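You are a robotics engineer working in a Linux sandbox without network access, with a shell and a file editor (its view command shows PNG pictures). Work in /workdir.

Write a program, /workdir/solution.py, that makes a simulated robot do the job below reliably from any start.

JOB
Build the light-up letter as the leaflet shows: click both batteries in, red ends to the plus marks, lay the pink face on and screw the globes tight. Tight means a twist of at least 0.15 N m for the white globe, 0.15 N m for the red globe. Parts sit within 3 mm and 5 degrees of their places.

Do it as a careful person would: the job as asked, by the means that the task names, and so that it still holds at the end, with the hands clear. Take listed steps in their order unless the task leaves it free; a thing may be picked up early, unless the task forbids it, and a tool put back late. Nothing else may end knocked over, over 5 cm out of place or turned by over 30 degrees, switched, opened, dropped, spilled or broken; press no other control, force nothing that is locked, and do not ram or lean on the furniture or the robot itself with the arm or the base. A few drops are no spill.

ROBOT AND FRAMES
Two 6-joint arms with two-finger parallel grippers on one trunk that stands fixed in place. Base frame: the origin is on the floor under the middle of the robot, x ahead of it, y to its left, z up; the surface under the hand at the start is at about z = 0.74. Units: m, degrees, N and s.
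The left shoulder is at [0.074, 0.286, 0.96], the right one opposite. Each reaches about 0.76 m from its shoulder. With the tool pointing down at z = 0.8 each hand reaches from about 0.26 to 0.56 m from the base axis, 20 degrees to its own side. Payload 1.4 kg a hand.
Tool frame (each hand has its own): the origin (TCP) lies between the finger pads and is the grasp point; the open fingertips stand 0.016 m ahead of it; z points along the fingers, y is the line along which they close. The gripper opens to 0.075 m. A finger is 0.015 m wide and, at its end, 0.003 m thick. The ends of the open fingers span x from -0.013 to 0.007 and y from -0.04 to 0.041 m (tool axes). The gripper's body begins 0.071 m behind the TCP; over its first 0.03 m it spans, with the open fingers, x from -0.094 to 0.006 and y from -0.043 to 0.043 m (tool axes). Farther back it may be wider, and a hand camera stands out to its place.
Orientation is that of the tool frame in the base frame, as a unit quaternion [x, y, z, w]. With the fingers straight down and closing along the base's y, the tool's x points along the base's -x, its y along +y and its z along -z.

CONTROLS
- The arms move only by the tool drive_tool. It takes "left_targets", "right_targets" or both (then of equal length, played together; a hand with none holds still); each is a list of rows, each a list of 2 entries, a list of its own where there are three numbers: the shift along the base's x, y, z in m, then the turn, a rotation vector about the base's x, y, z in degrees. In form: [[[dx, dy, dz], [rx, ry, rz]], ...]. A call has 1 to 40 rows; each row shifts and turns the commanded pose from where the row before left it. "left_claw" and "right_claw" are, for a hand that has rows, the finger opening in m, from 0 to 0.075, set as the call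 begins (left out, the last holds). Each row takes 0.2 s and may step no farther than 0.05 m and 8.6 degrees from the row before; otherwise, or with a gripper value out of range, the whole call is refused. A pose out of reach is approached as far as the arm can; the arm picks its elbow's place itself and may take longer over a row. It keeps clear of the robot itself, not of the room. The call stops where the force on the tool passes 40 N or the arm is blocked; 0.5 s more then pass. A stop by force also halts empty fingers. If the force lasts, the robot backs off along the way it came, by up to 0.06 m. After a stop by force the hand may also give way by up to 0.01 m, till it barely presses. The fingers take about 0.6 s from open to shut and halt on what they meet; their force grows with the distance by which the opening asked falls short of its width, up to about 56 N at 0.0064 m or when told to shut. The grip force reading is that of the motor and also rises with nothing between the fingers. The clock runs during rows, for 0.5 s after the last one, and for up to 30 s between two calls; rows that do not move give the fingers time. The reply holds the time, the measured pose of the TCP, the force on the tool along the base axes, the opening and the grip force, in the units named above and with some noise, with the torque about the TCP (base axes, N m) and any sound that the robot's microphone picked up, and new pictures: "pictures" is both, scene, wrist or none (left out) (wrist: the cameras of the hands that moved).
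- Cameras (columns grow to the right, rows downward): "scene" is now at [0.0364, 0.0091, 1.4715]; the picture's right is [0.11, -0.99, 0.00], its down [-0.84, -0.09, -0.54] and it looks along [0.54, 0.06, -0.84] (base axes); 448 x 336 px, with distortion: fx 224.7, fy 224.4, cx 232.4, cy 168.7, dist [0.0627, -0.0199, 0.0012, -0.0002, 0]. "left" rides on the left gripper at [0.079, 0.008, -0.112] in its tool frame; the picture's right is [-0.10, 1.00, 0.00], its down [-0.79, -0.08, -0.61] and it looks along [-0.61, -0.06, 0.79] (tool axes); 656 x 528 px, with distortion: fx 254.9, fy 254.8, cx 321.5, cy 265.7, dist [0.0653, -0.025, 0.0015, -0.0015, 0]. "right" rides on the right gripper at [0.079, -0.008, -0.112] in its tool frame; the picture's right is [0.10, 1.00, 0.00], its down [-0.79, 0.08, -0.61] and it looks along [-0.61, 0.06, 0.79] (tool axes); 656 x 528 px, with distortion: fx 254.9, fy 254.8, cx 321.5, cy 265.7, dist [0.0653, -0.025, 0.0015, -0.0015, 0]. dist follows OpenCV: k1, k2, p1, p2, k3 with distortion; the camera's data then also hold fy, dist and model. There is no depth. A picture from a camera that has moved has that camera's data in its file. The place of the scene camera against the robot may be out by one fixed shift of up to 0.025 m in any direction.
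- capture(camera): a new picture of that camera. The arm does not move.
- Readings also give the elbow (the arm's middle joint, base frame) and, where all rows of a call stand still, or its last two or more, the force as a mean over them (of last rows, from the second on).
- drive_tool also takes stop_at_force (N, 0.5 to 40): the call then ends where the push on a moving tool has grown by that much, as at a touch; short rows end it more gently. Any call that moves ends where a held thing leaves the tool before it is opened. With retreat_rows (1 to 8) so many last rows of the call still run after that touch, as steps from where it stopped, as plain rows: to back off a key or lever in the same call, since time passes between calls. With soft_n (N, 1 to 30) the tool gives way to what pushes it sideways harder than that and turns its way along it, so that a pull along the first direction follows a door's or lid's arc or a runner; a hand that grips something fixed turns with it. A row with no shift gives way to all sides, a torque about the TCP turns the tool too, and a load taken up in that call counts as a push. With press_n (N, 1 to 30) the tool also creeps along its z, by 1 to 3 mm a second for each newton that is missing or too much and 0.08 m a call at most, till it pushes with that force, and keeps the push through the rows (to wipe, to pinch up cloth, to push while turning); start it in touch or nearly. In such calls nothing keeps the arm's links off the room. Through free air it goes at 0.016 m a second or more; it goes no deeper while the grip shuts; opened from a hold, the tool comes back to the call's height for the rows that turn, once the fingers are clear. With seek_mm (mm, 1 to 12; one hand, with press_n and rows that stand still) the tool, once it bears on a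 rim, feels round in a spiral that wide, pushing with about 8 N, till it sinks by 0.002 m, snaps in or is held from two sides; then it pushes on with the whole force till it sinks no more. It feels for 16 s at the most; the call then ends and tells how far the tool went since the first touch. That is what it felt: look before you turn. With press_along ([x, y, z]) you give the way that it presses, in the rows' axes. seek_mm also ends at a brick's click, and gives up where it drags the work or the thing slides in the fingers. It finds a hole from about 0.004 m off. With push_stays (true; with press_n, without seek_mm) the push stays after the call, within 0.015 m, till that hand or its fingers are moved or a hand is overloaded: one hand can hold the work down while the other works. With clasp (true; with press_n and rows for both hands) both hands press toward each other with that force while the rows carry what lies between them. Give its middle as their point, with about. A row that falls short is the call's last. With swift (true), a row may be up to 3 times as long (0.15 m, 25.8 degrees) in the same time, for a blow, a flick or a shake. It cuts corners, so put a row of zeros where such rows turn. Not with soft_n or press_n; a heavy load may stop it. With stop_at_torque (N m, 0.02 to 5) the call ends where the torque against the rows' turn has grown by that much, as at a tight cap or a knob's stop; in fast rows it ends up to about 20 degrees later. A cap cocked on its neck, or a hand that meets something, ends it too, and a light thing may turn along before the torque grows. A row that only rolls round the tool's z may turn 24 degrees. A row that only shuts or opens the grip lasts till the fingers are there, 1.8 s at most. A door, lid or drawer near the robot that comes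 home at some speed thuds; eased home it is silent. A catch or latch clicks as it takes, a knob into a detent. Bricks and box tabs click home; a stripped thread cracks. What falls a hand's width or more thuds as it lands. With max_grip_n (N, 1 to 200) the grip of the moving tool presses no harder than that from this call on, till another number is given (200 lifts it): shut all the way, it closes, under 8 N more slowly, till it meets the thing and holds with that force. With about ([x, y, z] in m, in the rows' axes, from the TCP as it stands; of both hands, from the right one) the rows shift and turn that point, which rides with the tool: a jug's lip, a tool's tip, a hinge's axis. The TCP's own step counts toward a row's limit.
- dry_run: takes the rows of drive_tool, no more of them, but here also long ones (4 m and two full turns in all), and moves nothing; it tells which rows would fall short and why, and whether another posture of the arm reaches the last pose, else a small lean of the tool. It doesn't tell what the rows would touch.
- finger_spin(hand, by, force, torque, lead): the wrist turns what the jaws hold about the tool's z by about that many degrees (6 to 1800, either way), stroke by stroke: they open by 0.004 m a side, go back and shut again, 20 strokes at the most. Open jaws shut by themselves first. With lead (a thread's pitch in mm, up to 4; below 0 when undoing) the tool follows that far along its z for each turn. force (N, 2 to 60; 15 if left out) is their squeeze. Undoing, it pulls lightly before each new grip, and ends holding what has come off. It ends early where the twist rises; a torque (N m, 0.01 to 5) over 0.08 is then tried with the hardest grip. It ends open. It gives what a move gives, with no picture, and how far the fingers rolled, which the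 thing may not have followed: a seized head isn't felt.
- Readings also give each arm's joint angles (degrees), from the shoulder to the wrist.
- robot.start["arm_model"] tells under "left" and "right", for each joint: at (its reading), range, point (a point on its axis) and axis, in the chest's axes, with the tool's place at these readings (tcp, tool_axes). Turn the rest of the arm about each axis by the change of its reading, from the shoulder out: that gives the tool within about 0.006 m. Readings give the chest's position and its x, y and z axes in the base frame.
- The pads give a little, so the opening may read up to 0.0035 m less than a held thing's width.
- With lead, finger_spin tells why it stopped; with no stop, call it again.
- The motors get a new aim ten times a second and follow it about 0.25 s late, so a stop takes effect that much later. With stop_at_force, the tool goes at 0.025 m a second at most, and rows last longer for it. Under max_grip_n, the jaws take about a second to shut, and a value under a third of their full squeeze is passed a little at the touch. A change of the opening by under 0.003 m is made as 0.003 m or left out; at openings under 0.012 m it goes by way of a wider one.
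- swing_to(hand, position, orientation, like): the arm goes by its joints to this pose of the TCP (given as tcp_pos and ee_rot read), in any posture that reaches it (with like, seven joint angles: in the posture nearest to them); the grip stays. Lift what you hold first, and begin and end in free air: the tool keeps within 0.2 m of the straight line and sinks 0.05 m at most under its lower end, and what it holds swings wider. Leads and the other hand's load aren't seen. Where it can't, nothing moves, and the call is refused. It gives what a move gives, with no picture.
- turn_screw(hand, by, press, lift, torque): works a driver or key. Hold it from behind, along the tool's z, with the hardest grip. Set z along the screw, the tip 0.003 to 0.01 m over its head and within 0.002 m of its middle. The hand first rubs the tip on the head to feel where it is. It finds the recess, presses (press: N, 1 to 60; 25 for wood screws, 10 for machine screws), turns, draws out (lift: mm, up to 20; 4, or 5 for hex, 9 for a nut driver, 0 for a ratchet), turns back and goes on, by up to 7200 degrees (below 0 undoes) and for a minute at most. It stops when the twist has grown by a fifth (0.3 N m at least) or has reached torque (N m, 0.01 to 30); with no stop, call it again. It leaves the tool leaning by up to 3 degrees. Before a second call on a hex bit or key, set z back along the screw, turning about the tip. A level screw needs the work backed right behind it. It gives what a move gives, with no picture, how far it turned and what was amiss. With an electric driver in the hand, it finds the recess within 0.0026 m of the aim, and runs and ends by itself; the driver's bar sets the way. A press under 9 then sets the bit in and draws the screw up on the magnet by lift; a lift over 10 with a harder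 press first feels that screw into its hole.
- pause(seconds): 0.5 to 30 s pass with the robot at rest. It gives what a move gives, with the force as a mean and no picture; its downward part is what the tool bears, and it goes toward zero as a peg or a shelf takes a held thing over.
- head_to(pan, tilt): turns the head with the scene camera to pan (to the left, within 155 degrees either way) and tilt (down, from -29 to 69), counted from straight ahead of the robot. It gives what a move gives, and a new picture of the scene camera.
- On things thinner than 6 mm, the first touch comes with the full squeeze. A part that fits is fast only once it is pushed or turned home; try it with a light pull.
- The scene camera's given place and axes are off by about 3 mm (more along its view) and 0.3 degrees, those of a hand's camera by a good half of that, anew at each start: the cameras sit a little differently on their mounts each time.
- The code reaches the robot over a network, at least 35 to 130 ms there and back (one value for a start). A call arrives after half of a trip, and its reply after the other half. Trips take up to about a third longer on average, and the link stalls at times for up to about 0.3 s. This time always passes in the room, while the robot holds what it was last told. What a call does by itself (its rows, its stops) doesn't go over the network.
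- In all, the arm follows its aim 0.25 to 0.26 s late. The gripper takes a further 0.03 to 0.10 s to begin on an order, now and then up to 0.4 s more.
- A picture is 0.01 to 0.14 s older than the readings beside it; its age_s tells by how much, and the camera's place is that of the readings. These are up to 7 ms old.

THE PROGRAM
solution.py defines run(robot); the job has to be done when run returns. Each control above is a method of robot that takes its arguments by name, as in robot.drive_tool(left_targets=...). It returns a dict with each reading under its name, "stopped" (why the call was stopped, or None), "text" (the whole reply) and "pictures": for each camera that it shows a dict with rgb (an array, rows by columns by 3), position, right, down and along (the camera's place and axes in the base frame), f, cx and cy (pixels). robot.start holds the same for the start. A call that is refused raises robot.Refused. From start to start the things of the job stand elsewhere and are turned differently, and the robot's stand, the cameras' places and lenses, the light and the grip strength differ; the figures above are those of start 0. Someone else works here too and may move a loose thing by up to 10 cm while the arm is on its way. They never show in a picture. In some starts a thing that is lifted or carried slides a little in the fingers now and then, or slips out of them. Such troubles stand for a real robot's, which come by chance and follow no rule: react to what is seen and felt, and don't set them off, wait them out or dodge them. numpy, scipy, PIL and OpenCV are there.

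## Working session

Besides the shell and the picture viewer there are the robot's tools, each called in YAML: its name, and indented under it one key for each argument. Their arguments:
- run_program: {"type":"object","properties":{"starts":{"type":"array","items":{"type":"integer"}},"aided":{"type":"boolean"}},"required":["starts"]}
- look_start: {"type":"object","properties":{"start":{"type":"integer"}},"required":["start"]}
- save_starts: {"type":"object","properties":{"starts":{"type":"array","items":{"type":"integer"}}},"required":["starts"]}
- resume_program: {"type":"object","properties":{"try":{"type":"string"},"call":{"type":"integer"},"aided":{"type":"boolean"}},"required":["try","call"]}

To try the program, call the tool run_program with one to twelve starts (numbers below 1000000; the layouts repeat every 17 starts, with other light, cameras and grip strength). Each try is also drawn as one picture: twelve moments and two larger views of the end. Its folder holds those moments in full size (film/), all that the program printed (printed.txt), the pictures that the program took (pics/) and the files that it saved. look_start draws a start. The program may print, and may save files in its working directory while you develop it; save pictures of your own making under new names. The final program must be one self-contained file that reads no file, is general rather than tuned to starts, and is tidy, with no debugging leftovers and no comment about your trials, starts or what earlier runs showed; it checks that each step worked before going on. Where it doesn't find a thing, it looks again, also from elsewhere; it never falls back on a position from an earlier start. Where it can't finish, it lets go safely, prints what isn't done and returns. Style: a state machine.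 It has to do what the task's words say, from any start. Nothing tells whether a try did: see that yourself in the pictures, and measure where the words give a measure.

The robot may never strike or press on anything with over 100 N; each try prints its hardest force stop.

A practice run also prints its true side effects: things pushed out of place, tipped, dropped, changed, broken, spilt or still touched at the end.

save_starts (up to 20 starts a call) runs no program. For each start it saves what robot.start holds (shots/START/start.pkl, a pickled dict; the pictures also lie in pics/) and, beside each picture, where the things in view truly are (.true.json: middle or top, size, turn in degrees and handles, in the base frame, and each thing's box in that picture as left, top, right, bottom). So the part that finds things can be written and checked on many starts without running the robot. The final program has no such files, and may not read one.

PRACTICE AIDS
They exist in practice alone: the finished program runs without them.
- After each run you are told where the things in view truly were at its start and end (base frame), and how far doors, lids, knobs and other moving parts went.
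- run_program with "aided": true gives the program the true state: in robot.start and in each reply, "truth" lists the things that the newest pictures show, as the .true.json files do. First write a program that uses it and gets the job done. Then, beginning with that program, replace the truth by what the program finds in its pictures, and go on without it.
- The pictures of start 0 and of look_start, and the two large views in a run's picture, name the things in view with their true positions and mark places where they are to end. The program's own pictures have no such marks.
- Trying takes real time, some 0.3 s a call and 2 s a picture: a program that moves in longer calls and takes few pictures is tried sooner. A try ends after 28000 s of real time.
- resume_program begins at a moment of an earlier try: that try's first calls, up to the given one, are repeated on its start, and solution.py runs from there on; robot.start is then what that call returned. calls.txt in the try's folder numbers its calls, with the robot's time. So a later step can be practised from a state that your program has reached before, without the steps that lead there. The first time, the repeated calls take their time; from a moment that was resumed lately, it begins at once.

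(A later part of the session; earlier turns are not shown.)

```bash
cd /workdir && sed -n 620,1230p solution.py
```

```text
def seek_face(view):
    """The pink letter, at whichever height suits it best: on the board, the rim or the posts."""
    layers = [(letter(0, -0.02), -1), (letter(0), 1)]
    results = [seek(view, {"pink": layers}, under + FACE_THICK / 2, AREA, 0.004, np.arange(0, 360, 4) * DEG)
               for under in (0.008, RIM, POST_TOP)]
    return max(results, key=lambda result: result[0].max())


def seek_cells(view):
    around = (box(-0.032, 0.032, -0.013, 0.013), -1)
    stencils = {"blue": [around, (box(CELL_FOOT, CELL_BAND, -0.006, 0.006), 1)],
                "red": [around, (box(CELL_BAND, CELL_HEAD, -0.006, 0.006), 1)]}
    return seek(view, stencils, 0.010, AREA, 0.002, np.arange(0, 360, 10) * DEG)


def seek_globes(view, colour):
    """Round patches of a colour that have the size of a globe standing there."""
    places, chart = lattice(AREA, GLOBE_HEIGHT, 0.003), colour_charts(view.image)[colour]
    toward = unit(view.eye - places)
    across = unit(np.cross([0.01, 0.02, 1], toward))
    upward, means = np.cross(toward, across), []
    for radii in ((0.35, 0.8), (1.3,)):
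        samples = [view.sample(chart, places + GLOBE_RADIUS * r * (np.cos(a) * across + np.sin(a) * upward))
                   for r in radii for a in np.arange(0, 360, 30) * DEG]
        values, seen = np.array(samples).swapaxes(0, 1)
        means.append(np.where(seen.mean(0) > 0.55, (values * seen).sum(0) / (seen.sum(0) + 1e-6), np.nan))
    return np.nan_to_num(means[0] - means[1]), np.zeros(places.shape[:2]), places


def seek_parts(view, kind):
    """Rough poses of what looks like a part of this kind."""
    if kind == "face":
        return best_poses(seek_face(view), 0.4)
    if kind == "cell":
        return best_poses(seek_cells(view), 0.45, 3)
    return best_poses(seek_globes(view, kind), 0.5, 5, 0.03)


def plus_end(view, holder):
    """Which end of an empty holder bears the red plus mark: 1, -1, or 0 if that is unclear."""
    red, green, _ = np.moveaxis(view.image + 6, 2, 0)
    redness = []
    for end in (1, -1):
        patch = lattice((holder + [end * PLUS_OFFSET, 0], (0.005, 0.005)), BED, 0.0005)
        values, seen = view.sample((red - green) / (red + green), patch)
        if seen.mean() < 0.9:
            return 0
        redness.append(np.percentile(values, 80))
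    return int(np.sign(redness[0] - redness[1])) if abs(redness[0] - redness[1]) > 0.12 else 0


# ---------------------------------------------------------------- moving

ROW_TURN = 8.5 * DEG
PATIENCE = 8                # setbacks borne in one step of the job


class Setback(Exception):
    """A step did not work out."""


class Rig:
    """The robot, driven in joint space through its Cartesian rows."""

    def __init__(self, robot):
        self.robot, self.reply = robot, robot.start
        self.arms = {side: Arm(robot.start, side) for side in ("left", "right")}
        self.sounds = ""

    def take(self, reply):
        self.reply = reply
        self.sounds += "".join(text for text in reply["text"].splitlines() if text.startswith("heard"))
        for arm in self.arms.values():
            arm.read(reply)
        return reply

    def play(self, arm, track=(), width=None, **options):
        """Commands these joint angles, one to a row.  Gives the reason of a stop, if any."""
        rows = []
        for joints in track:
            goal = arm.chain(joints)[0]
            way = gap(arm.aim, goal)
            for left in range(int(max(np.linalg.norm(way[:3]) / 0.045, np.linalg.norm(way[3:]) / ROW_TURN)), -1, -1):
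                step = gap(arm.aim, goal) / (left + 1)
                shift, turn = np.round(step[:3], 4), np.round(step[3:] / DEG, 2)    # as the robot rounds them
                rows.append([shift.tolist(), turn.tolist()])
                arm.aim = moved(arm.aim, np.r_[shift, turn * DEG])
        rows = rows or [[[0, 0, 0], [0, 0, 0]]]
        if width is not None:
            options[arm.side + "_claw"] = float(width)
        for begin in range(0, len(rows), 40):
            options[arm.side + "_targets"] = rows[begin:begin + 40]
            reply = self.take(self.robot.drive_tool(**options))
            if reply["stopped"] or "out of reach" in reply["text"]:
                arm.aim = arm.chain(arm.joints)[0]
                return reply["stopped"] or "out of reach"
        return None

    @staticmethod
    def track(arm, targets, pace=0.03):
        """The joint angles along straight lines from where the arm is through these poses."""
        joints, pose, track = arm.joints, arm.tool(), []
        for target in targets:
            step = gap(pose, target)
            count = int(max(np.linalg.norm(step[:3]) / pace, np.linalg.norm(step[3:]) / (8.2 * DEG))) + 1
            for k in range(1, count + 1):
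                solved = arm.solve(moved(pose, step * k / count), joints)
                if solved is not None:
                    joints = solved
                    track.append(joints)
                elif k == count:
                    raise Setback("a pose is out of reach")
            pose = target
        return track

    @staticmethod
    def solve_all(arm, poses):
        """The joint angles for each of a row of poses that lie close together."""
        track = [arm.joints]
        for pose in poses:
            track.append(arm.solve(pose, track[-1]))
            if track[-1] is None:
                raise Setback("a pose is out of reach")
        return track[1:]

    def drive(self, arm, track, width=None, **options):
        arm.push = 0
        stop = self.play(arm, track, width, **options)
        if stop:
            raise Setback("the arm was stopped: " + str(stop))

    def move(self, arm, *targets, width=None, pace=0.03):
        self.drive(arm, self.track(arm, targets, pace), width)

    def work_fingers(self, arm, width, force=200):
        self.play(arm, width=width, max_grip_n=force)

    @staticmethod
    def wiggle(joints, size=1.0, count=8):
        """A dying swing of every joint, which leaves it in the middle of its friction."""
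        sway = FRICTION * np.array([2.6, 1.9, -1.9, 1.9, 3.0, 3.0]) * size
        return [joints + sway * (-1) ** k * (1 - k / count) for k in range(count + 1)]

    def settle(self, arm, *targets, within=0.001, tries=5, pace=0.02):
        """Moves through free air to a pose, and closely as seen from above.

        Where the tool comes to rest tells where the robot's aim truly is.
        """
        track = self.track(arm, targets, pace)
        goal = track[-1]
        for attempt in range(tries):
            self.drive(arm, track + self.wiggle(goal, (-1) ** attempt))
            rest = gap(arm.aim, arm.chain(arm.joints)[0])
            if np.linalg.norm(rest[:3]) > 0.02:
                raise Setback("the hand has met something")
            arm.aim = moved(arm.aim, rest * max(0.5 - 0.1 * attempt, 0.3))
            miss = gap(arm.tool(), targets[-1])[:3] * [1, 1, 0.4]
            if np.linalg.norm(miss) < within:
                break
            track = []

    @staticmethod
    def lead(arm, track):
        """A short track, with those joints that have far to go led against their friction."""
        way = np.clip((track[-1] - arm.joints) / (2 * FRICTION), -1, 1)
        return [joints + 0.6 * way * FRICTION for joints in track]

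    def descend(self, arm, target):
        """Goes down from a settled pose in two legs; the second makes up for what the first has missed."""
        track = self.lead(arm, self.track(arm, [raised(target, 0.003)], 0.005))
        self.drive(arm, track + track[-1:] * 4)
        if gap(target, arm.tool())[2] > 0.012:
            raise Setback("the fingers have met something on their way down")
        self.drive(arm, [track[-1] + self.solve_all(arm, [target])[0] - arm.joints])

    def lift(self, arm, height):
        """Goes straight up by this much, or as far as the arm reaches.  Tells how far it trails."""
        for rise in np.arange(height, 0, -0.004):
            target = raised(arm.tool(), rise)
            if arm.solve(target, arm.joints) is not None:
                self.drive(arm, self.lead(arm, self.track(arm, [target], 0.005)))
                return gap(arm.tool(), target)[2]
        return 0

    def press(self, arm, *steps):
        """Goes through (pose, force) steps, bearing down harder or less as it goes."""
        pose, force, poses, forces = arm.tool(), arm.push, [], []
        for target, push in steps:
            step = gap(pose, target)
            count = int(max(np.linalg.norm(step[:3]) / 0.004, np.linalg.norm(step[3:]) / (5 * DEG),
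                            abs(push - force) / 2.5)) + 1
            for share in np.arange(1, count + 1) / count:
                poses.append(moved(pose, step * share))
                forces.append(force + (push - force) * share)
            pose, force = target, push
        self.drive(arm, list(map(arm.bearing_down, self.solve_all(arm, poses), forces)))
        arm.push = force

    def feel_down(self, arm):
        """Sinks until the tool or its load rests on something."""
        track = [arm.joints]
        for drop in np.arange(0.004, arm.tool()[2, 3], 0.004):
            joints = arm.solve(raised(arm.tool(), -drop), track[-1])
            track += [] if joints is None else [joints]
        for joints in track[1:]:
            self.drive(arm, [joints])
            if gap(arm.tool(joints), arm.tool())[2] > 0.010:
                break

    def relax(self, arm):
        """Takes the load off whatever the tool is bearing on."""
        self.drive(arm, [arm.joints] * 2)


# ---------------------------------------------------------------- the bench

KINDS = ("cell", "face", "white", "red")                      # in the leaflet's order
NAMES = {"cell": "battery", "face": "face", "white": "white globe", "red": "red globe"}
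RESTING = {"cell": CELL_RADIUS, "face": 0, "white": GLOBE_HEIGHT, "red": GLOBE_HEIGHT}    # height on a flat top
SIGHT = 0.42                                                  # a hand camera tells parts this far off

# How far a part may be from where it is thought to be (mm, degrees), and the edges that prove it.
LYING = {"cell": ((5, 5, 2), (0.1, 4, 8), 22), "face": ((5, 5, 8), (5, 5, 4), 60),
         "white": ((5, 5, 0.6), 0.1, 22), "red": ((5, 5, 0.6), 0.1, 22)}
HELD = {"cell": ((2, 0.3, 1.5), (0.3, 6, 0.3), 11), "face": (3, (2, 5, 2), 60),
        "white": ((1, 0.3, 1), 0.1, 15), "red": ((1, 0.3, 1), 0.1, 15)}


def seats_of(kind):
    if kind in POST_COLOURS:
        return [post for post, colour in enumerate(POST_COLOURS) if colour == kind]
    return list(range(len(HOLDERS) if kind == "cell" else 1))


class Relief:
    """A height map of the kit in millimetre cells, to tell what hides what."""

    CORNER = np.array([-0.25, -0.55])

    def __init__(self):
        self.heights = np.full((600, 1100), -BOARD_THICK, np.float32)

    def fill(self, outline, height):
        cells = np.round((np.asarray(outline)[:, 1::-1] - self.CORNER[::-1]) * 8000).astype(np.int32)
        cv2.fillPoly(self.heights, [cells], float(height), shift=3)

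    def disc(self, middle, radius, height):
        self.fill(arc([middle[0], middle[1], 0], radius, 0, 360, 20), height)

    def at(self, points):
        cells = np.round((points[..., :2] - self.CORNER) * 1000).astype(int)
        return self.heights[np.clip(cells[..., 0], 0, 599), np.clip(cells[..., 1], 0, 1099)]

    def shows(self, points, eye):
        rays = points[:, None] + unit(eye - points)[:, None] * np.arange(0.004, 0.11, 0.0012)[:, None]
        return ~(self.at(rays) > rays[..., 2] + 0.0004).any(1)


class Part:
    """A loose thing: its kind, its pose in the kit frame, and its seat once it is built in."""

    def __init__(self, kind, pose):
        self.kind, self.pose, self.seat = kind, pose, None
        self.in_hand = None                                   # its pose in the tool frame
        self.turned, self.attempts, self.tight = 0.0, 0, False    # of a globe on its post

    def take_up(self, arm):
        """Notes it as held; the fingers centre what is round, and square a battery up."""
        self.in_hand, arm.load = inverse(arm.tool()) @ self.pose, self
        if self.kind != "face":
            self.in_hand[1, 3] = 0
        if self.kind == "cell":
            along = self.in_hand[:3, 0]
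            self.in_hand[:3, :3] = rot(np.cross(along, unit(along * [1, 0, 1]))) @ self.in_hand[:3, :3]

    def hulls(self):
        """Convex pieces that cover it, in its own frame."""
        if self.kind == "face":
            ring = letter(0)[:, :3]
            stem, near = ring[:, 1] < 0, ring[:, 0] < 0.001
            pieces = (stem & ~near, stem & near, ~stem & near, ~stem & (ring[:, 0] > -0.005))
            return [np.vstack([ring[piece], ring[piece] + UP * FACE_THICK]) for piece in pieces]
        if self.kind == "cell":
            axes = ((0, 1, 0), (0, 0, 1))
            return [np.vstack([arc([x, 0, 0], CELL_RADIUS, 0, 360, 10, axes)[:, :3] for x in (CELL_FOOT, CELL_HEAD)])]
        rings = [arc(UP * np.sin(a) * GLOBE_RADIUS, np.cos(a) * GLOBE_RADIUS, 0, 360, 14)[:, :3]
                 for a in np.arange(-75, 76, 25) * DEG]
        return [np.vstack(rings + [arc(-UP * GLOBE_HEIGHT, 0.008, 0, 360, 8)[:, :3]])]

    def edges(self, eye):
        if self.kind == "face":
            return face_edges(eye)
        if self.kind == "cell":
            return cell_edges(eye)
        return globe_edges(eye, RED if self.kind == "red" else ANY)


class Bench(Rig):
    """The robot together with what it knows of the kit."""

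    def __init__(self, robot):
        super().__init__(robot)
        self.parts, self.plus_ends = [], [0, 0]
        self.arm = None                                       # the arm at work
        for arm in self.arms.values():
            self.calibrate_mount(arm)

    def loose(self, kind):
        return [part for part in self.parts if part.kind == kind and part.seat is None and part.in_hand is None]

    def seated(self, kind):
        return [part for part in self.parts if part.kind == kind and part.seat is not None]

    def slack_globes(self):
        return [globe for globe in self.seated("white") + self.seated("red") if not globe.tight]

    def due(self):
        """The kind of part that the leaflet asks for next."""
        return next((kind for kind in KINDS if self.free_seats(kind)), None)

    def relief(self, without=None):
        relief = Relief()
        relief.fill(box(BOARD[0], BOARD[1], -BOARD[2], BOARD[2]), 0)
        for *sides, height in BLOCKS:
            relief.fill(box(*sides), height)
        relief.fill(letter(0), RIM)
        relief.fill(letter(0, WALL), 0.003)
        for post in POSTS:
            relief.disc(post, 0.008, RIM)
        lying = [part for part in self.parts if part is not without and part.in_hand is None]
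        for part in lying:
            if part.kind == "face":
                outline = apply(part.pose, letter(FACE_THICK)[:, :3])
                relief.fill(outline, outline[:, 2].max())
        for post in POSTS:
            relief.disc(post, THREAD_RADIUS, THREAD_TOP)
            relief.disc(post, 0.0025, POST_TOP)
        for part in lying:
            if part.kind == "cell":
                outline = np.c_[box(CELL_FOOT, CELL_HEAD, -CELL_RADIUS, CELL_RADIUS), np.zeros(4)]
                relief.fill(apply(part.pose, outline), part.pose[2, 3] + 0.8 * CELL_RADIUS)
            elif part.kind != "face":
                for radius, height in ((1.0, 0.2), (0.85, 0.7), (0.55, 1.0)):
                    relief.disc(part.pose[:2, 3], radius * GLOBE_RADIUS, part.pose[2, 3] + height * GLOBE_RADIUS)
        return relief

    def fixed_edges(self, eye, relief, board):
        """The edges in sight of the letter as it now stands, with or without those of the board."""
        parts = [foot_edges(eye)] + [board_edges(eye)] * board
        if self.seated("face"):
            lid = self.seated("face")[0].pose
            edges = face_edges(apply(inverse(lid), eye), holes=False)
            parts.append(np.c_[apply(lid, edges[:, :3]), edges[:, 3:]])
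        else:
            full = [part.seat for part in self.seated("cell")]
            empty = [(HOLDERS[k], self.plus_ends[k]) for k in range(2) if k not in full]
            parts.append(open_shell_edges(eye, empty))
        edges = np.vstack(parts)
        return edges[relief.shows(edges[:, :3], eye)]

    def picture(self, arm):
        """The hand camera's view from where the arm stands, placed by the arm's readings."""
        for _ in range(3):
            before = arm.joints
            self.play(arm, pictures="wrist")
            if np.abs(arm.joints - before).max() < 1.0 * DEG:
                break
        view = View(self.reply["pictures"][arm.side])
        view.pose = arm.tool() @ arm.mount
        view.hide_hand(arm.tool(), arm.width)
        return view

    def calibrate_mount(self, arm):
        """Finds how the camera truly sits on the hand, from the outline of the fingers."""
        view = View(self.robot.start["pictures"][arm.side])
        view.pose, anchor = arm.mount, pose_of(arm.mount[:3, 3])
        edges = finger_edges(arm.width) - np.r_[view.eye, np.zeros(6)]
        match = view.fit(lambda pose: edges, anchor, spread(3, 0.12), 10, 0.5)
        if match.holds(45, 0.65):
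            arm.mount = anchor @ inverse(match.pose) @ arm.mount

    def register(self, view, doubt, board=True):
        """Fits the camera's pose to the kit's fixed edges."""
        anchor, relief = pose_of(view.eye), self.relief()

        def model(pose):
            eye = apply(anchor @ inverse(pose), view.eye)
            return self.fixed_edges(eye, relief, board) - np.r_[view.eye, np.zeros(6)]

        sigma = np.sqrt(np.diag(doubt))
        pixels = view.focal[0] * (sigma[:3].max() / view.eye[2] + sigma[3:].max())
        match = view.fit(model, anchor, np.linalg.inv(doubt), max(6, 2.5 * pixels), 1.5)
        match.pose = anchor @ inverse(match.pose) @ view.pose
        return match

    def register_anew(self, arm, view):
        """Allows that the kit has shifted, and seeks it in the picture."""
        state, covariance = arm.state, arm.covariance
        arm.covariance = covariance + np.diag(np.r_[0.02, 0.02, 0.002, 3 * DEG, np.full(6, DEG), np.zeros(12)] ** 2)
        found = best_poses(seek_kit(view, 0, (np.zeros(2), (0.12, 0.12)), np.arange(-30, 31, 3) * DEG), 0.1, 2)
        for shift in [np.eye(4)] + found:
            kit = pose_of(state[:3], rot(UP * state[3])) @ shift
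            arm.state = np.r_[kit[:3, 3], heading(kit), state[4:]]
            view.pose = arm.tool() @ arm.mount
            match = self.register(view, arm.camera_doubt())
            if match.holds(100, 0.7):
                return True, match
        arm.state, arm.covariance = state, covariance
        return False, None

    def look(self, arm):
        """Takes a picture and corrects the arm's idea of where it is."""
        view = self.picture(arm)
        hand = view.hidden.copy()
        if arm.load:
            for hull in arm.load.hulls():
                view.hide(apply(arm.tool() @ arm.load.in_hand, hull), 5)
        arm.loosen(0.001, 0.3 * DEG)                          # the shell has play in its chocks
        match = self.register(view, arm.camera_doubt(), board=False)
        if not match.holds(70, 0.8):
            match = self.register(view, arm.camera_doubt())
        view.placed = match.holds(20, 0.6)
        if not view.placed and not arm.load:
            view.placed, match = self.register_anew(arm, view)
        if view.placed:
            arm.learn(match.pose, match.information)
            arm.placed = True
        view.pose = arm.tool() @ arm.mount
        view.hidden = hand
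        return view

    def fit_part(self, view, part, pose, prior, reach=10):
        relief = self.relief(without=part)

        def model(pose):
            edges = part.edges(apply(inverse(pose), view.eye))
            return edges[relief.shows(apply(pose, edges[:, :3]), view.eye)]

        return view.fit(model, pose, prior, reach, 0.7, 0.6)

    def refit(self, view, part):
        """Sharpens the pose of a loose part.  Tells whether it is seen there."""
        shift, turn, inliers = LYING[part.kind]
        known = part in self.parts
        prior = spread(np.minimum(shift, 1.5) if known else shift, turn, part.pose)
        match = self.fit_part(view, part, part.pose, prior, 24 if part.kind == "face" and not known else 10)
        seen = match.holds(inliers, 0.55 if known else 0.63)
        if seen:
            part.pose = match.pose
            if part.kind in POST_COLOURS:
                part.pose[2, 3] = GLOBE_HEIGHT
        return seen

    def refit_held(self, view, arm):
        """Finds how the part now sits in the fingers.  Tells whether it is seen there."""
        part, tool = arm.load, arm.tool()
        shift, turn, inliers = HELD[part.kind]
        pose, prior = tool @ part.in_hand, spread(shift, turn, tool)
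        match = self.fit_part(view, part, pose, prior, 4)
        if match.share < 0.75:                                # it may have slid down
            prior = np.linalg.inv(np.linalg.inv(prior) + np.diag([0, 0, 0.004, 0, 0, 0]) ** 2)
            slid = max((self.fit_part(view, part, raised(pose, -drop), prior, reach)
                        for drop, reach in ((0, 16), (0.003, 6), (0.006, 6))), key=lambda other: other.inliers)
            match = slid if slid.inliers > 1.15 * match.inliers else match
        if match.holds(inliers, 0.55):
            part.in_hand = inverse(tool) @ match.pose
        return match.holds(inliers, 0.55)

    def globe_height(self, view, globe):
        """How high the middle of a globe stands on its post, or None if it is not seen there."""
        match = self.fit_part(view, globe, globe.pose, spread((0.5, 0.5, 5), 0.1))
        return match.pose[2, 3] if match.holds(22, 0.55) else None

    def in_sight(self, view, part, share):
        points = apply(part.pose, np.vstack(part.hulls()))
        seen = view.sample(view.hidden, points[None])[1][0] & self.relief(without=part).shows(points, view.eye)
        return seen.mean() > share and np.linalg.norm(view.eye - part.pose[:3, 3]) < SIGHT

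    def scan(self, view):
        """Brings the list of loose parts up to date with what a view shows."""
        if not self.seated("face"):
            self.plus_ends = [known or plus_end(view, holder) for known, holder in zip(self.plus_ends, HOLDERS)]
        hand = view.hidden.copy()
        for part in self.parts:
            if part.seat is not None or part.in_hand is not None:
                pose = part.pose if part.in_hand is None else self.arm.tool() @ part.in_hand
                for hull in part.hulls():
                    view.hide(apply(pose, hull), 3)
        for kind in KINDS:
            for part in self.loose(kind):
                if self.in_sight(view, part, 0.85) and not self.refit(view, part):
                    self.parts.remove(part)
            for pose in seek_parts(view, kind) if self.free_seats(kind) else []:
                self.consider(view, Part(kind, pose))
        view.hidden = hand

    def consider(self, view, part):
        """Lists a newly sighted part, if it bears a closer look."""
        if part.kind == "face":
            part.pose = raised(part.pose, -FACE_THICK / 2)
        if part.kind == "white" and self.relief().at(part.pose[:3, 3]) > 0.001:
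            return
        apart = {"cell": 0.013, "face": np.inf}.get(part.kind, 0.025)
        if any(np.linalg.norm(gap(other.pose, part.pose)[:2]) < apart for other in self.loose(part.kind)):
            return
        if self.in_sight(view, part, 0.7) and self.refit(view, part):
            self.parts.append(part)

    def free_seats(self, kind):
        taken = [part.seat for part in self.seated(kind)]
        return [seat for seat in seats_of(kind) if seat not in taken]


# ---------------------------------------------------------------- planning

LEANS = np.array([0, 10, 20, 30, 38, 45]) * DEG
OPENINGS = {"cell": 0.034, "face": 0.075, "white": 0.055, "red": 0.055}      # to take a part
PARTINGS = {"cell": 0.024, "face": 0.068, "white": 0.046, "red": 0.046}      # to let go of it
WIDTHS = {"cell": 0.0135, "face": 0.0535, "white": 0.0325, "red": 0.0325}    # as read when held
HOVERS = {"cell": 0.012, "face": 0.012, "white": 0.030, "red": 0.030}        # fingers clear of it
CELL_GRIPS = ((0, 0), (3, -0.011), (3, 0.011))                               # cost, place along it
# Grips on the face whose closing line passes near its centre of mass: cost, place, bearing.
FACE_GRIPS = ((0, (0.030, -0.052), 0), (1, (0.016, -0.052), 0), (2, (-0.0415, 0.0313), 53))
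FACE_DEPTHS = ((0, 0.008), (1, 0.005), (2, 0.0025))                          # cost, reach below its middle
FACE_SPOTS = np.c_[(POSTS[1:] + POSTS[:-1]) / 2, np.full(4, FACE_THICK)]     # to press on, between the holes
GLOBE_IN_HAND = np.array([0, 0, 0.003])
CELL_SEAT, GLOBE_START, GLOBE_SEAT = 0.0148, 0.0625, 0.0560                  # heights of their middles
CELL_TILT = 10 * DEG                                                         # a battery goes in blue end first
SPARE_SPOTS = ((0.085, 0.045), (0.0, 0.14), (0.0, -0.125))                   # bare places on the board
SUPPLE_ELBOW = 40 * DEG                                                      # a straighter one tugs as it moves
BACKDROP = BOARD[1] + 0.03                                                   # the leaflet leans back from here


def hand_shape(arm, width):
    """Points on the fingers, the gripper's body and the camera, each with the room it needs below."""
    points = []
    for side in (-1, 1):
        corners = finger_outline(width, side)
        rim = np.vstack([line(a, b, 6, 0)[:, :3] for a, b in zip(corners, corners[1:])])
        points += [np.c_[rim + [0, side * y, 0], np.zeros(len(rim))] for y in (0, 0.004)]
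    body = lattice(((-0.044, 0), (0.051, 0.046)), -0.071, 0.01).reshape(-1, 3)
    camera = [apply(arm.mount, lattice(((0, 0), (0.022, 0.022)), z, 0.0105).reshape(-1, 3)) for z in (0.004, -0.022)]
    bulk = np.vstack([body] + camera)
    return np.vstack(points + [np.c_[bulk, np.full(len(bulk), 0.008)]])


def has_room(relief, shape, tool):
    points = apply(tool, shape[:, :3])
    return (points @ [1, 0, -0.2]).max() < BACKDROP and (points[:, 2] - shape[:, 3] > relief.at(points)).all()


def pinch(point, bearing, lean, depth=0.004):
    """The tool pose whose pads are centred on a point and reach this far below it."""
    ahead, _, height = (FINGER @ tool_axes(0, lean).T).T
    tip = height.argmin()
    level = height[tip] + depth
    middle = (np.interp(level, height[tip::-1], ahead[tip::-1]) + np.interp(level, height[tip:], ahead[tip:])) / 2
    return pose_of(point - rot(UP * bearing) @ [middle, 0, level], tool_axes(bearing, lean))


def clasp(middle, bearing, lean):
    """The tool pose that holds a globe."""
    axes = tool_axes(bearing, lean)
    return pose_of(middle - axes @ GLOBE_IN_HAND, axes)


def grips(arm, part):
    """Tool poses that take a part where it lies, each with a cost, the best first."""
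    middle, outward, options = part.pose[:3, 3], arm.outward(part.pose[:3, 3]), []
    for lean in LEANS:
        if part.kind == "cell":
            options += [(cost, pinch(apply(part.pose, [along, 0, 0]), heading(part.pose) + flip, lean))
                        for cost, along in CELL_GRIPS for flip in (0, np.pi)]
        elif part.kind == "face":
            options += [(cost + more, part.pose @ pinch(np.r_[place, FACE_THICK / 2], way * DEG + flip, lean, depth))
                        for cost, place, way in FACE_GRIPS for more, depth in FACE_DEPTHS for flip in (0, np.pi)]
        else:
            options += [(0, clasp(middle, outward + turn * DEG, lean)) for turn in (0, -25, 25, -55, 55, -90, 90)]
    costs = [cost + abs(lean_of(tool) / DEG - 12) / 10 + abs(wrap(bearing_of(tool) - outward)) for cost, tool in options]
    return sorted(zip(costs, (tool for _, tool in options)), key=lambda option: option[0])


def strain(arm, tool, rise):
    """The cost of the arm's posture at a pose; infinite if it cannot come down to it."""
    joints = arm.solve(tool, margin=5 * DEG)
    if joints is None or arm.solve(raised(tool, rise), joints, 4 * DEG) is None:
        return np.inf
    return max(0, 50 - joints[2] / DEG) / 12 + abs(joints[5]) / 2


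def sweep(arm, tool, middle, relief, most=110 * DEG):
    """The least and the greatest bearing to which the tool can be spun about a post."""
    shape, outward, ends = hand_shape(arm, PARTINGS["white"]), arm.outward(middle), []
    for way in (-1, 1):
        joints, end, least = None, None, 0
        for bearing in outward + way * np.arange(0, most, 6 * DEG):
            pose = spun(tool, middle, bearing - bearing_of(tool))
            joints = arm.solve(pose, joints, 6 * DEG)
            if joints is None or joints[2] < least or not has_room(relief, shape, pose):
                break
            end, least = bearing, least or min(SUPPLE_ELBOW, joints[2] - 6 * DEG)
        ends.append(end)
    return (outward, outward) if None in ends else tuple(ends)


def cheapest(options, complaint):
    """The rest of that option whose first entry is the least."""
    best = min(options, key=lambda option: option[0], default=[np.inf])
    if best[0] == np.inf:
        raise Setback(complaint)
```

```bash
cd /workdir && sed -n 1230,1823p solution.py
```

```text
        raise Setback(complaint)
    return best[1:]


class Plan:
    """How one arm is to take a part and where it is to put it."""

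    def __init__(self, cost, arm, part, grip, opening, goal, seat):
        self.cost, self.arm, self.part, self.opening, self.goal, self.seat = cost, arm, part, opening, goal, seat
        self.grip = inverse(part.pose) @ grip                 # the tool's pose in the part's frame
        self.failed = False


class Planner(Bench):
    """Chooses arms, grips and places."""

    def __init__(self, robot):
        super().__init__(robot)
        self.mishaps = []                                     # the arm and its tool's pose at each recent setback

    def stigma(self, arm, tool):
        """The cost of holding the tool much as it was held when something went wrong."""
        return 2 * sum(other is arm and abs(lean_of(pose) - lean_of(tool)) < 5 * DEG for other, pose in self.mishaps)

    def seat_pose(self, kind, seat):
        if kind == "face":
            return pose_of(UP * FACE_SEAT)
        if kind == "cell":
            return pose_of(np.r_[HOLDERS[seat], CELL_SEAT], rot(UP * np.arccos(self.plus_ends[seat])))
        return pose_of(np.r_[POSTS[seat], GLOBE_START])

    def feasible_grips(self, arm, part):
        relief, options = self.relief(without=part), []
        shut = hand_shape(arm, WIDTHS[part.kind] - 0.003)
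        wide, narrow = (np.vstack([shut, hand_shape(arm, widths[part.kind])]) for widths in (OPENINGS, PARTINGS))
        for cost, tool in grips(arm, part):
            cost += self.stigma(arm, tool)
            if has_room(relief, wide, tool):
                options.append((cost + strain(arm, tool, 0.04), tool, OPENINGS[part.kind]))
            elif has_room(relief, narrow, tool):
                options.append((cost + strain(arm, tool, 0.04) + 2, tool, PARTINGS[part.kind]))
        return sorted((option for option in options if option[0] < np.inf), key=lambda option: option[0])

    def placing(self, arm, part, grip, goal, relief):
        """The cost of putting a part held like this at a goal, and the goal with its heading settled."""
        tool = goal @ inverse(part.pose) @ grip
        if part.kind in POST_COLOURS:
            low, high = sweep(arm, tool, goal[:3, 3], relief, 45 * DEG)
            if high - low < 20 * DEG:
                return np.inf, goal
            goal = spun(goal, goal[:3, 3], (low + 3 * high) / 4 - bearing_of(tool))
            tool = goal @ inverse(part.pose) @ grip
        tools = [tool]
        if part.kind == "cell":
            tools.append(goal @ pose_of(UP * 0.008, rot([0, -CELL_TILT, 0])) @ inverse(goal) @ tool)
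        shape = hand_shape(arm, PARTINGS[part.kind])
        return max(strain(arm, tool, 0.04) if has_room(relief, shape, tool) else np.inf for tool in tools), goal

    def best_plan(self, part, options, goal, seat=None):
        best, relief = Plan(np.inf, None, part, part.pose, 0, goal, seat), self.relief(without=part)
        for arm, feasible in options.items():
            for cost, grip, opening in feasible:
                if cost < best.cost:
                    more, settled = self.placing(arm, part, grip, goal, relief)
                    if cost + more < best.cost:
                        best = Plan(cost + more, arm, part, grip, opening, settled, seat)
        return best

    def next_plan(self, kind):
        """Shares the loose parts of a kind out among its free seats and gives the first move."""
        parts, seats = self.loose(kind), self.free_seats(kind)
        options = [{arm: self.feasible_grips(arm, part) for arm in self.arms.values()} for part in parts]
        plans = [[self.best_plan(part, feasible, self.seat_pose(kind, seat), seat)
                  for part, feasible in zip(parts, options)] for seat in seats]
        pairs = zip(*linear_sum_assignment([[min(plan.cost, 100) for plan in row] for row in plans]))
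        for seat, part in pairs:
            if plans[seat][part].arm:
                return plans[seat][part]
        return self.relay_plan(parts, options)

    def relay_plan(self, parts, options):
        """A move to a clear spot of the board, for parts that no single grip brings to a seat."""
        self.mishaps.append((None, None))
        for part, feasible in zip(parts, options):
            relief = self.relief(without=part)
            for spot, turn in product(SPARE_SPOTS, (0, 90, -90)):
                goal = pose_of(np.r_[spot, RESTING[part.kind]], rot(UP * turn * DEG))
                under = relief.at(apply(goal, 1.3 * np.vstack(part.hulls())))
                if np.abs(under).max() < 0.001 and np.abs(gap(part.pose, goal)).max() > 0.03:
                    plan = self.best_plan(part, feasible, goal)
                    if plan.arm and len(self.mishaps) < PATIENCE:
                        return plan
        raise Setback("no way was found to bring a part to its place")

    def screwing(self, globe):
        """The arm, the lean and the range of bearings that turn a globe best."""
        middle, relief, options = globe.pose[:3, 3], self.relief(without=globe), []
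        most = max(92 - 24 * globe.attempts, 32) * DEG        # shorter strokes after each failure
        for arm in self.arms.values():
            for lean in LEANS:
                tool = clasp(middle, arm.outward(middle), lean)
                low, high = sweep(arm, tool, middle, relief, most)
                if high - low > 20 * DEG and strain(arm, tool, 0.03) < np.inf:
                    cost = low - high + 1.5 * lean + 0.6 * (arm is not self.arm) + self.stigma(arm, tool) / 2
                    options.append((cost, arm, lean, low, high))
        return cheapest(options, "a globe cannot be reached")

    def poking(self, spot):
        """The arm and the tool pose with which the shut fingertips best touch a spot."""
        relief, options = self.relief(), []
        for arm in self.arms.values():
            for lean in LEANS:
                tool = pinch(spot, arm.outward(spot), lean, 0)
                if has_room(relief, hand_shape(arm, 0), raised(tool, 0.002)):
                    options.append((strain(arm, tool, 0.04) + 3 * lean + (arm is not self.arm), arm, tool))
        return cheapest(options, "a part cannot be pressed down")



# ---------------------------------------------------------------- skills

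# Views over the left half of the board, mirrored for the right: place, turn and lean of the hand.
SURVEY = (((-0.02, 0.16, 0.19), 0, 0), ((0.03, 0.03, 0.13), -40, 25), ((0.04, 0.05, 0.11), 25, 25))
TOUR = (((-0.04, 0.28, 0.17), 0, 0), ((0.06, 0.26, 0.15), -35, 10), ((0.06, 0.22, 0.15), 40, 10),
        ((-0.05, 0.08, 0.17), 0, 0), ((0.08, 0.06, 0.15), 0, 10), ((-0.02, 0.18, 0.17), 90, 0))

SNUG = 0.2                  # N m by which the twist grows when a globe meets its seat
TIGHT, FIRM = 0.35, 0.5     # N m, least and aim; as read, so with the joints' friction on top of the task's 0.15
SPIN_GRIP = 26              # N; in a fast stroke the pads slip before the thread could strip
THREAD_TURN = 1100 * DEG    # from a globe's first bite to its seat


class Worker(Planner):
    """The moves that the states share."""

    def safe_height(self):
        return self.relief().heights.max() + 0.045

    def aloft(self, arm, pose, height=None):
        """The pose at the height for travel, drawn toward the shoulder as far as reach demands."""
        pose = raised(pose, max(0, (height or self.safe_height()) - pose[2, 3]))
        outward = arm.outward(pose[:3, 3])
        for axes in (pose[:3, :3], tool_axes(outward, max(lean_of(pose), 0))):
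            for back in np.arange(0, 0.15, 0.01):
                drawn = pose_of(pose[:3, 3] - rot(UP * outward) @ [back, 0, 0], axes)
                if arm.solve(drawn, margin=3 * DEG) is not None:
                    return drawn
        return pose

    def travel(self, arm, pose, width=None):
        """Goes up, over and to a stop above a pose."""
        if self.arm not in (None, arm):
            self.park(self.arm)
        self.arm = arm
        if arm.tool()[2, 3] < self.safe_height() - 0.01:
            self.move(arm, self.aloft(arm, arm.tool()), pace=0.015)
        self.move(arm, self.aloft(arm, pose), width=width)

    def park(self, arm):
        outside = 0.40 if arm.side == "left" else -0.40
        rest = inverse(arm.kit) @ pose_of([0.33, outside, 0.97], tool_axes(0, 10 * DEG))
        self.move(arm, self.aloft(arm, arm.tool(), 0.16), rest)

    def view_from(self, arm, place, turn, lean):
        """Looks at that hand's half of the board and notes what is there."""
        mirror = 1 if arm.side == "left" else -1
        place = np.array(place) * [1, mirror, 1]
        self.travel(arm, pose_of(place, tool_axes(arm.outward(place) + mirror * turn * DEG, lean * DEG)), 0.075)
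        self.look_round(arm)

    def look_round(self, arm):
        view = self.look(arm)
        if view.placed:
            self.scan(view)

    def confirm(self, arm, part):
        """Looks at a loose part, and strikes it off the list if it is not there."""
        if not self.refit(self.look(arm), part):
            self.parts.remove(part)
            raise Setback("the " + NAMES[part.kind] + " is no longer where it was")

    def holds(self, arm, kind):
        return abs(arm.width - WIDTHS[kind]) < 0.0035

    def watch_load(self, arm):
        """Makes sure that the part is still in the fingers, and finds how it sits there."""
        view = self.look(arm)
        if not self.holds(arm, arm.load.kind):
            raise Setback("the " + NAMES[arm.load.kind] + " has left the fingers")
        return self.refit_held(view, arm)

    def load_height(self, arm):
        return (arm.tool() @ arm.load.in_hand)[2, 3]

    def let_go(self, arm):
        part = arm.load
        self.relax(arm)
        part.pose = arm.tool() @ part.in_hand
        self.work_fingers(arm, PARTINGS[part.kind])
        part.in_hand = arm.load = None

    def poke(self, spot, force):
        """Presses a spot down with the shut fingertips, rubbing a little."""
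        arm, tool = self.poking(spot)
        self.travel(arm, tool, 0)
        self.look(arm)
        self.settle(arm, raised(tool, 0.008))
        self.press(arm, (tool, 0), *[(moved(tool, np.r_[along, 0, -0.002, 0, 0, 0]), force)
                                     for along in (0, 0.003, -0.003)])
        self.relax(arm)
        self.lift(arm, 0.03)
        self.work_fingers(arm, OPENINGS["cell"])

    def circle(self, arm, middle, lean, last):
        """The track that takes the fingers round a globe to a bearing."""
        first = self.bearing_at(arm, middle)
        bearings = np.linspace(first, last, int(abs(last - first) / (8.2 * DEG)) + 2)
        return self.solve_all(arm, [clasp(middle, bearing, lean) for bearing in bearings[1:]])

    def clasp_globe(self, arm, globe, bearing, lean, squeeze):
        """Goes round a globe on its post to a bearing and grips it.  Gives the globe's middle."""
        sunk = min(globe.turned / THREAD_TURN, 1) * (GLOBE_START - GLOBE_SEAT)
        globe.pose = pose_of(np.r_[POSTS[globe.seat], GLOBE_START - sunk])
        self.drive(arm, self.circle(arm, globe.pose[:3, 3], lean, bearing))
        self.work_fingers(arm, 0, squeeze)
        if arm.width < GLOBE_RADIUS:
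            self.parts.remove(globe)
            raise Setback("the globe is not on its post")
        if not self.holds(arm, globe.kind) or np.linalg.norm(gap(arm.tool(), globe.pose)[:2]) > 0.008:
            raise Setback("the fingers have lost the globe")
        return globe.pose[:3, 3]

    @staticmethod
    def bearing_at(arm, middle):
        """The tool's bearing, counted without a jump on either side of the way outward."""
        outward = arm.outward(middle)
        return outward + wrap(bearing_of(arm.tool()) - outward)


# ---------------------------------------------------------------- the job


class Job(Worker):
    """The state machine.  Each state is a method that returns the next state."""

    def __init__(self, robot):
        super().__init__(robot)
        self.plan = self.turning = None
        self.presses = 0                                      # on the part last brought

    def run(self):
        state = self.find_kit
        while state:
            try:
                state = state()
            except (Setback, self.robot.Refused) as setback:
                print("Setback:", setback)
                self.mishaps.append((self.arm, self.arm and self.arm.tool()))
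                excess = len(self.mishaps) - PATIENCE
                state = self.recover if excess < 0 else self.give_up if excess < 3 else None
        self.report()

    def report(self):
        missing = ["%d x %s not built in" % (len(self.free_seats(kind)), NAMES[kind])
                   for kind in KINDS if self.free_seats(kind)]
        missing += ["a %s not tight" % NAMES[globe.kind] for globe in self.slack_globes()]
        print("Not done: " + ", ".join(missing) if missing else "Done.")

    def tool_for(self, along=0.0, up=0.0, tilt=0.0):
        """Where the tool has to be to bring its load to the plan's goal, or thus far off it."""
        return self.plan.goal @ pose_of([along, 0, up], rot([0, -tilt, 0])) @ inverse(self.plan.part.in_hand)

    def built_in(self, part, seat):
        part.seat, part.pose = seat, self.seat_pose(part.kind, seat)
        if part.kind not in POST_COLOURS:
            self.mishaps.clear()

    def all_found(self, kind):
        return len(self.loose(kind)) >= len(self.free_seats(kind)) and (kind != "cell" or all(self.plus_ends))

    # -- states: finding things

    def find_kit(self):
        """Finds the board with the head camera; after a setback, with the arms aside and the head turned."""
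        pictures = [self.robot.start["pictures"]["scene"]]
        if self.mishaps:
            for arm in self.arms.values():
                self.park(arm)
            pictures = [self.take(self.robot.head_to(pan=pan, tilt=55))["pictures"]["scene"] for pan in (-25, 25, 0)]
        results = [seek_kit(View(picture), TABLE_HEIGHT + BOARD_THICK, WORKPLACE, np.arange(-40, 41, 4) * DEG)
                   for picture in pictures]
        found = best_poses(max(results, key=lambda result: result[0].max()), 0.3)
        if not found:
            raise Setback("the kit was not found")
        for arm in self.arms.values():
            if not arm.placed:
                arm.state[:4] = np.r_[found[0][:3, 3], heading(found[0])]
        return self.survey

    def survey(self):
        """Looks the kit over with each hand, which also teaches the arm where it truly is."""
        self.park(self.arms["right"])
        for arm in self.arms.values():
            for viewpoint in SURVEY:
                self.view_from(arm, *viewpoint)
            if not arm.placed:
                raise Setback("the kit is not where it seemed to be")
        return self.choose

    def choose(self):
        """Takes up the next step of the leaflet."""
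        if self.slack_globes():
            return self.reach_globe
        if self.due() is None:
            return self.finish
        if not self.all_found(self.due()):
            return self.search
        if self.due() == "face" and self.on_posts(self.loose("face")[0]):
            return self.check_face
        return self.make_plan

    def search(self):
        """Looks the bench over until all that the next step needs has been seen."""
        kind = self.due()
        for arm in sorted(self.arms.values(), key=lambda arm: arm is not self.arm):
            for viewpoint in TOUR:
                self.view_from(arm, *viewpoint)
                if self.all_found(kind):
                    return self.choose
        if self.loose(kind) and all(self.plus_ends):
            return self.make_plan
        self.mishaps += [(None, None)] * (PATIENCE // 2)      # a search in vain weighs more
        raise Setback("a " + NAMES[kind] + " or its place was not found")

    # -- states: fetching

    def make_plan(self):
        self.plan, self.presses = self.next_plan(self.due()), 0
        return self.approach

    def approach(self):
        """Goes above the part and makes sure that it still lies as planned for."""
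        arm, part = self.plan.arm, self.plan.part
        planned = part.pose
        self.travel(arm, part.pose @ self.plan.grip, self.plan.opening)
        self.look_round(arm)
        if part not in self.parts or np.linalg.norm(gap(planned, part.pose)[:3]) > 0.008:
            raise Setback("the " + NAMES[part.kind] + " is no longer where it was")
        return self.pick

    def pick(self):
        """Lines the fingers up by sight, goes down, shuts them and lifts."""
        arm, part = self.plan.arm, self.plan.part
        for _ in range(3):
            self.settle(arm, raised(part.pose @ self.plan.grip, HOVERS[part.kind]), within=0.0015, tries=3)
            self.confirm(arm, part)
            if np.linalg.norm(gap(arm.tool(), part.pose @ self.plan.grip)[:2]) < 0.0025:
                break
        self.descend(arm, part.pose @ self.plan.grip)
        self.work_fingers(arm, 0)
        if not self.holds(arm, part.kind):
            raise Setback("the fingers did not close on the " + NAMES[part.kind])
        part.take_up(arm)
        if self.lift(arm, 0.018) > 0.011:
            self.let_go(arm)
            raise Setback("the " + NAMES[part.kind] + " does not come up")
        return self.carry

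    def carry(self):
        """Brings the part over its goal and lines it up."""
        arm, part = self.plan.arm, self.plan.part
        ready = {"cell": (0.003, 0.024, CELL_TILT), "face": (0, 0.032)}.get(part.kind, (0, 0.015))
        self.travel(arm, self.tool_for(*ready))
        self.watch_load(arm)
        for _ in range(3):
            self.settle(arm, self.tool_for(*ready), tries=3)
            seen = self.watch_load(arm)
            if seen and np.linalg.norm(gap(arm.tool(), self.tool_for(*ready))[:2]) < 0.0017:
                break
        if self.plan.seat is None:
            return self.set_down
        if not seen:
            raise Setback("the " + NAMES[part.kind] + " does not sit in the fingers as it should")
        return {"cell": self.click_in, "face": self.lay_on}.get(part.kind, self.start_thread)

    def set_down(self):
        """Leaves the part at its goal, to be taken afresh."""
        arm = self.plan.arm
        self.press(arm, (self.tool_for(), 0), (self.tool_for(), 2))
        self.let_go(arm)
        self.lift(arm, 0.035)
        return self.choose

    # -- states: batteries

    def click_in(self):
        """Blue end first: down onto the clips, back against the end wall, level, and press."""
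        arm = self.plan.arm
        self.sounds = ""
        landing = self.tool_for(0.003, 0.009, CELL_TILT)
        self.press(arm, (landing, 0), (landing, 2.5), (self.tool_for(-0.0025, 0.009, CELL_TILT), 2.5),
                   (self.tool_for(-0.0015, 0.004), 3), (self.tool_for(-0.0005, 0.002), 11))
        if "snap" not in self.sounds:
            self.press(arm, *[(self.tool_for(along, 0.002), 15) for along in (0, 0.003, -0.003, 0)])
        self.let_go(arm)
        self.lift(arm, 0.028)
        return self.check_battery

    def check_battery(self):
        """The battery has to lie low in its holder, having snapped in or borne three presses."""
        cell, snapped = self.plan.part, "snap" in self.sounds
        seen = self.refit(self.look(self.arm), cell)
        near = seen and np.abs(gap(self.plan.goal, cell.pose)[:2]).max() < 0.006
        low = near and cell.pose[2, 3] < CELL_SEAT + 0.002
        if (snapped and not seen) or (low and (snapped or self.presses >= 3)):
            self.built_in(cell, self.plan.seat)
            return self.choose
        if near and self.presses < 3:
            return self.press_battery
        raise Setback("the battery did not click in")

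    def press_battery(self):
        """Presses the battery home, toward its higher end."""
        pose = self.plan.part.pose
        self.presses += 1
        self.poke(apply(pose, [np.clip(0.15 * pose[2, 0], -0.012, 0.012), 0, CELL_RADIUS]), 14)
        return self.check_battery

    # -- states: the face

    def lay_on(self):
        """Lowers the face over the posts until it, or the fingertips under it, meet the rim."""
        arm = self.plan.arm
        self.press(arm, (self.tool_for(up=0.002), 0), (self.tool_for(up=0.002), 4))
        if self.load_height(arm) > THREAD_TOP - 0.006:
            raise Setback("the face did not go over the posts")
        self.let_go(arm)
        self.lift(arm, 0.035)
        return self.check_face

    @staticmethod
    def on_posts(face):
        """Near its place and lower than the threads' tops, the face can only have the posts through it."""
        holes = apply(face.pose, np.c_[POSTS, np.zeros(len(POSTS))])
        return np.abs(holes[:, :2] - POSTS).max() < 0.008 and holes[:, 2].mean() < THREAD_TOP - 0.004

    def check_face(self):
        """The face has to lie on the rim all round."""
        face = self.loose("face")[0]
        self.confirm(self.arm, face)
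        proud = apply(face.pose, FACE_SPOTS)[:, 2].max() - FACE_THICK - FACE_SEAT
        if not self.on_posts(face) or (proud > 0.004 and self.presses >= 3):
            raise Setback("the face does not lie on the rim")
        if proud > 0.0028 and self.presses < 3:
            return self.press_face
        self.built_in(face, 0)
        return self.choose

    def press_face(self):
        """Presses the face down where it hangs highest on the posts."""
        spots = apply(self.loose("face")[0].pose, FACE_SPOTS)
        self.presses += 1
        self.poke(spots[spots[:, 2].argmax()], 8)
        self.view_from(self.arm, *SURVEY[1])
        return self.choose

    # -- states: globes

    def start_thread(self):
        """Sets the globe on its post and gives it a first turn under a light push."""
        arm, globe, middle = self.plan.arm, self.plan.part, self.plan.goal[:3, 3]
        tool = self.tool_for()
        self.press(arm, (tool, 0), (tool, 4))
        if self.load_height(arm) > GLOBE_START + 0.004:       # on the lamp's tip: feel round for the way down
            self.press(arm, *[(moved(tool, np.r_[rot(UP * angle) @ [0.004, 0, 0], 0, 0, 0]), 3)
                              for angle in np.arange(0, 361, 45) * DEG], (tool, 4))
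        self.watch_load(arm)
        if np.abs(gap(arm.tool() @ globe.in_hand, self.plan.goal)[:3]).max() > 0.004:
            raise Setback("the globe did not meet the thread")
        tool = self.tool_for()
        low, _ = sweep(arm, tool, middle, self.relief(), 28 * DEG)
        turns = np.arange(0, max(wrap(bearing_of(tool) - low), DEG), 4.5 * DEG)
        globe.seat = self.plan.seat
        self.press(arm, *[(spun(tool, middle, -turn), 5) for turn in turns])
        self.let_go(arm)
        self.built_in(globe, globe.seat)
        globe.turned = turns[-1]
        return self.reach_globe

    def reach_globe(self):
        """Chooses how to turn a globe that sits on its post, and puts the open fingers round it."""
        globe = self.slack_globes()[0]
        middle = globe.pose[:3, 3]
        arm, lean, _, _ = self.turning = self.screwing(globe)
        if np.linalg.norm(arm.tool()[:3, 3] - middle) > 0.012:
            tool = clasp(middle, arm.outward(middle), lean)
            self.travel(arm, tool, PARTINGS[globe.kind])
            self.look(arm)
            self.settle(arm, raised(tool, HOVERS[globe.kind]), within=0.0015, tries=3)
            if not self.look(arm).placed:
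                raise Setback("the letter is not where it was")
            self.descend(arm, tool)
        return self.screw

    def screw(self):
        """Spins the globe down clockwise, stroke by stroke, until it resists."""
        globe, (arm, lean, low, high) = self.slack_globes()[0], self.turning
        first, squeeze = globe.turned, SPIN_GRIP + 6 * min(globe.attempts, 2)
        globe.attempts += 1
        while globe.turned - first < 1.5 * THREAD_TURN:
            middle = self.clasp_globe(arm, globe, high, lean, squeeze)
            track = self.circle(arm, middle, lean, low)
            pushes = np.minimum(np.arange(len(track))[::-1], 3 if globe.turned - first < 90 * DEG else 0)
            stop = self.play(arm, map(arm.bearing_down, track, pushes), stop_at_torque=SNUG)
            globe.turned += high - self.bearing_at(arm, middle)
            if stop and "torque" not in stop:
                raise Setback("the arm was stopped: " + stop)
            self.work_fingers(arm, PARTINGS[globe.kind])
            if stop:
                return self.tighten
        raise Setback("the globe does not come to its seat")

    def tighten(self):
        """Turns it on with the hardest grip, a little at a time, reading the twist that it bears at rest."""
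        globe, (arm, lean, low, high) = self.slack_globes()[0], self.turning
        begin, twist = min(arm.outward(globe.pose[:3, 3]) + 18 * DEG, high), 0
        middle = self.clasp_globe(arm, globe, begin, lean, 200)
        for bearing in np.arange(begin, max(begin - 42 * DEG, low), -4 * DEG)[1:]:
            self.drive(arm, self.solve_all(arm, [clasp(middle, bearing, lean)]) * 3)
            twist = max(twist, arm.moment[2])
            if twist > FIRM:
                break
        self.relax(arm)
        self.work_fingers(arm, PARTINGS[globe.kind])
        if twist < TIGHT:
            raise Setback("the globe does not get tight")
        self.lift(arm, 0.03)
        return self.check_globe

    def check_globe(self):
        """A globe that resists has to be down on its seat."""
        globe = self.slack_globes()[0]
        height = self.globe_height(self.look(self.arm), globe)
        if globe.turned < 0.75 * THREAD_TURN if height is None else height > GLOBE_SEAT + 0.003:
            raise Setback("the globe resists before it is down")
        globe.tight = True
        self.mishaps.clear()
        return self.choose

    # -- states: ending and trouble

    def back_off(self, arm):
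        """Goes up to the height for travel, keeping hold only of a part that is still free."""
        if arm.load and arm.load.seat is not None:
            self.let_go(arm)
        elif arm.load and not self.holds(arm, arm.load.kind):
            self.parts.remove(arm.load)
            arm.load = None
        if not arm.load:
            self.work_fingers(arm, min(arm.width + 0.012, 0.075))
        self.lift(arm, np.clip(self.safe_height() - arm.tool()[2, 3], 0, 0.04))
        self.move(arm, self.aloft(arm, arm.tool()), pace=0.015)

    def recover(self):
        """Backs off after a setback.  A part still held is tried once more, and the next time put back."""
        if not all(arm.placed for arm in self.arms.values()):
            return self.find_kit
        self.back_off(self.arm)
        if not self.arm.load:
            self.look_round(self.arm)
            return self.choose
        if self.plan.failed:
            self.plan.goal, self.plan.seat = self.plan.part.pose, None
        self.plan.failed = True
        return self.carry

    def give_up(self):
        """Lowers what is held until it rests on something, lets go and clears the hands."""
        arm = self.arm
        if arm and arm.load and self.holds(arm, arm.load.kind):
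            self.feel_down(arm)
            self.let_go(arm)
        if arm:
            self.back_off(arm)
        return self.finish

    def finish(self):
        if self.arm:
            self.park(self.arm)
        return None


def run(robot):
    Job(robot).run()
```

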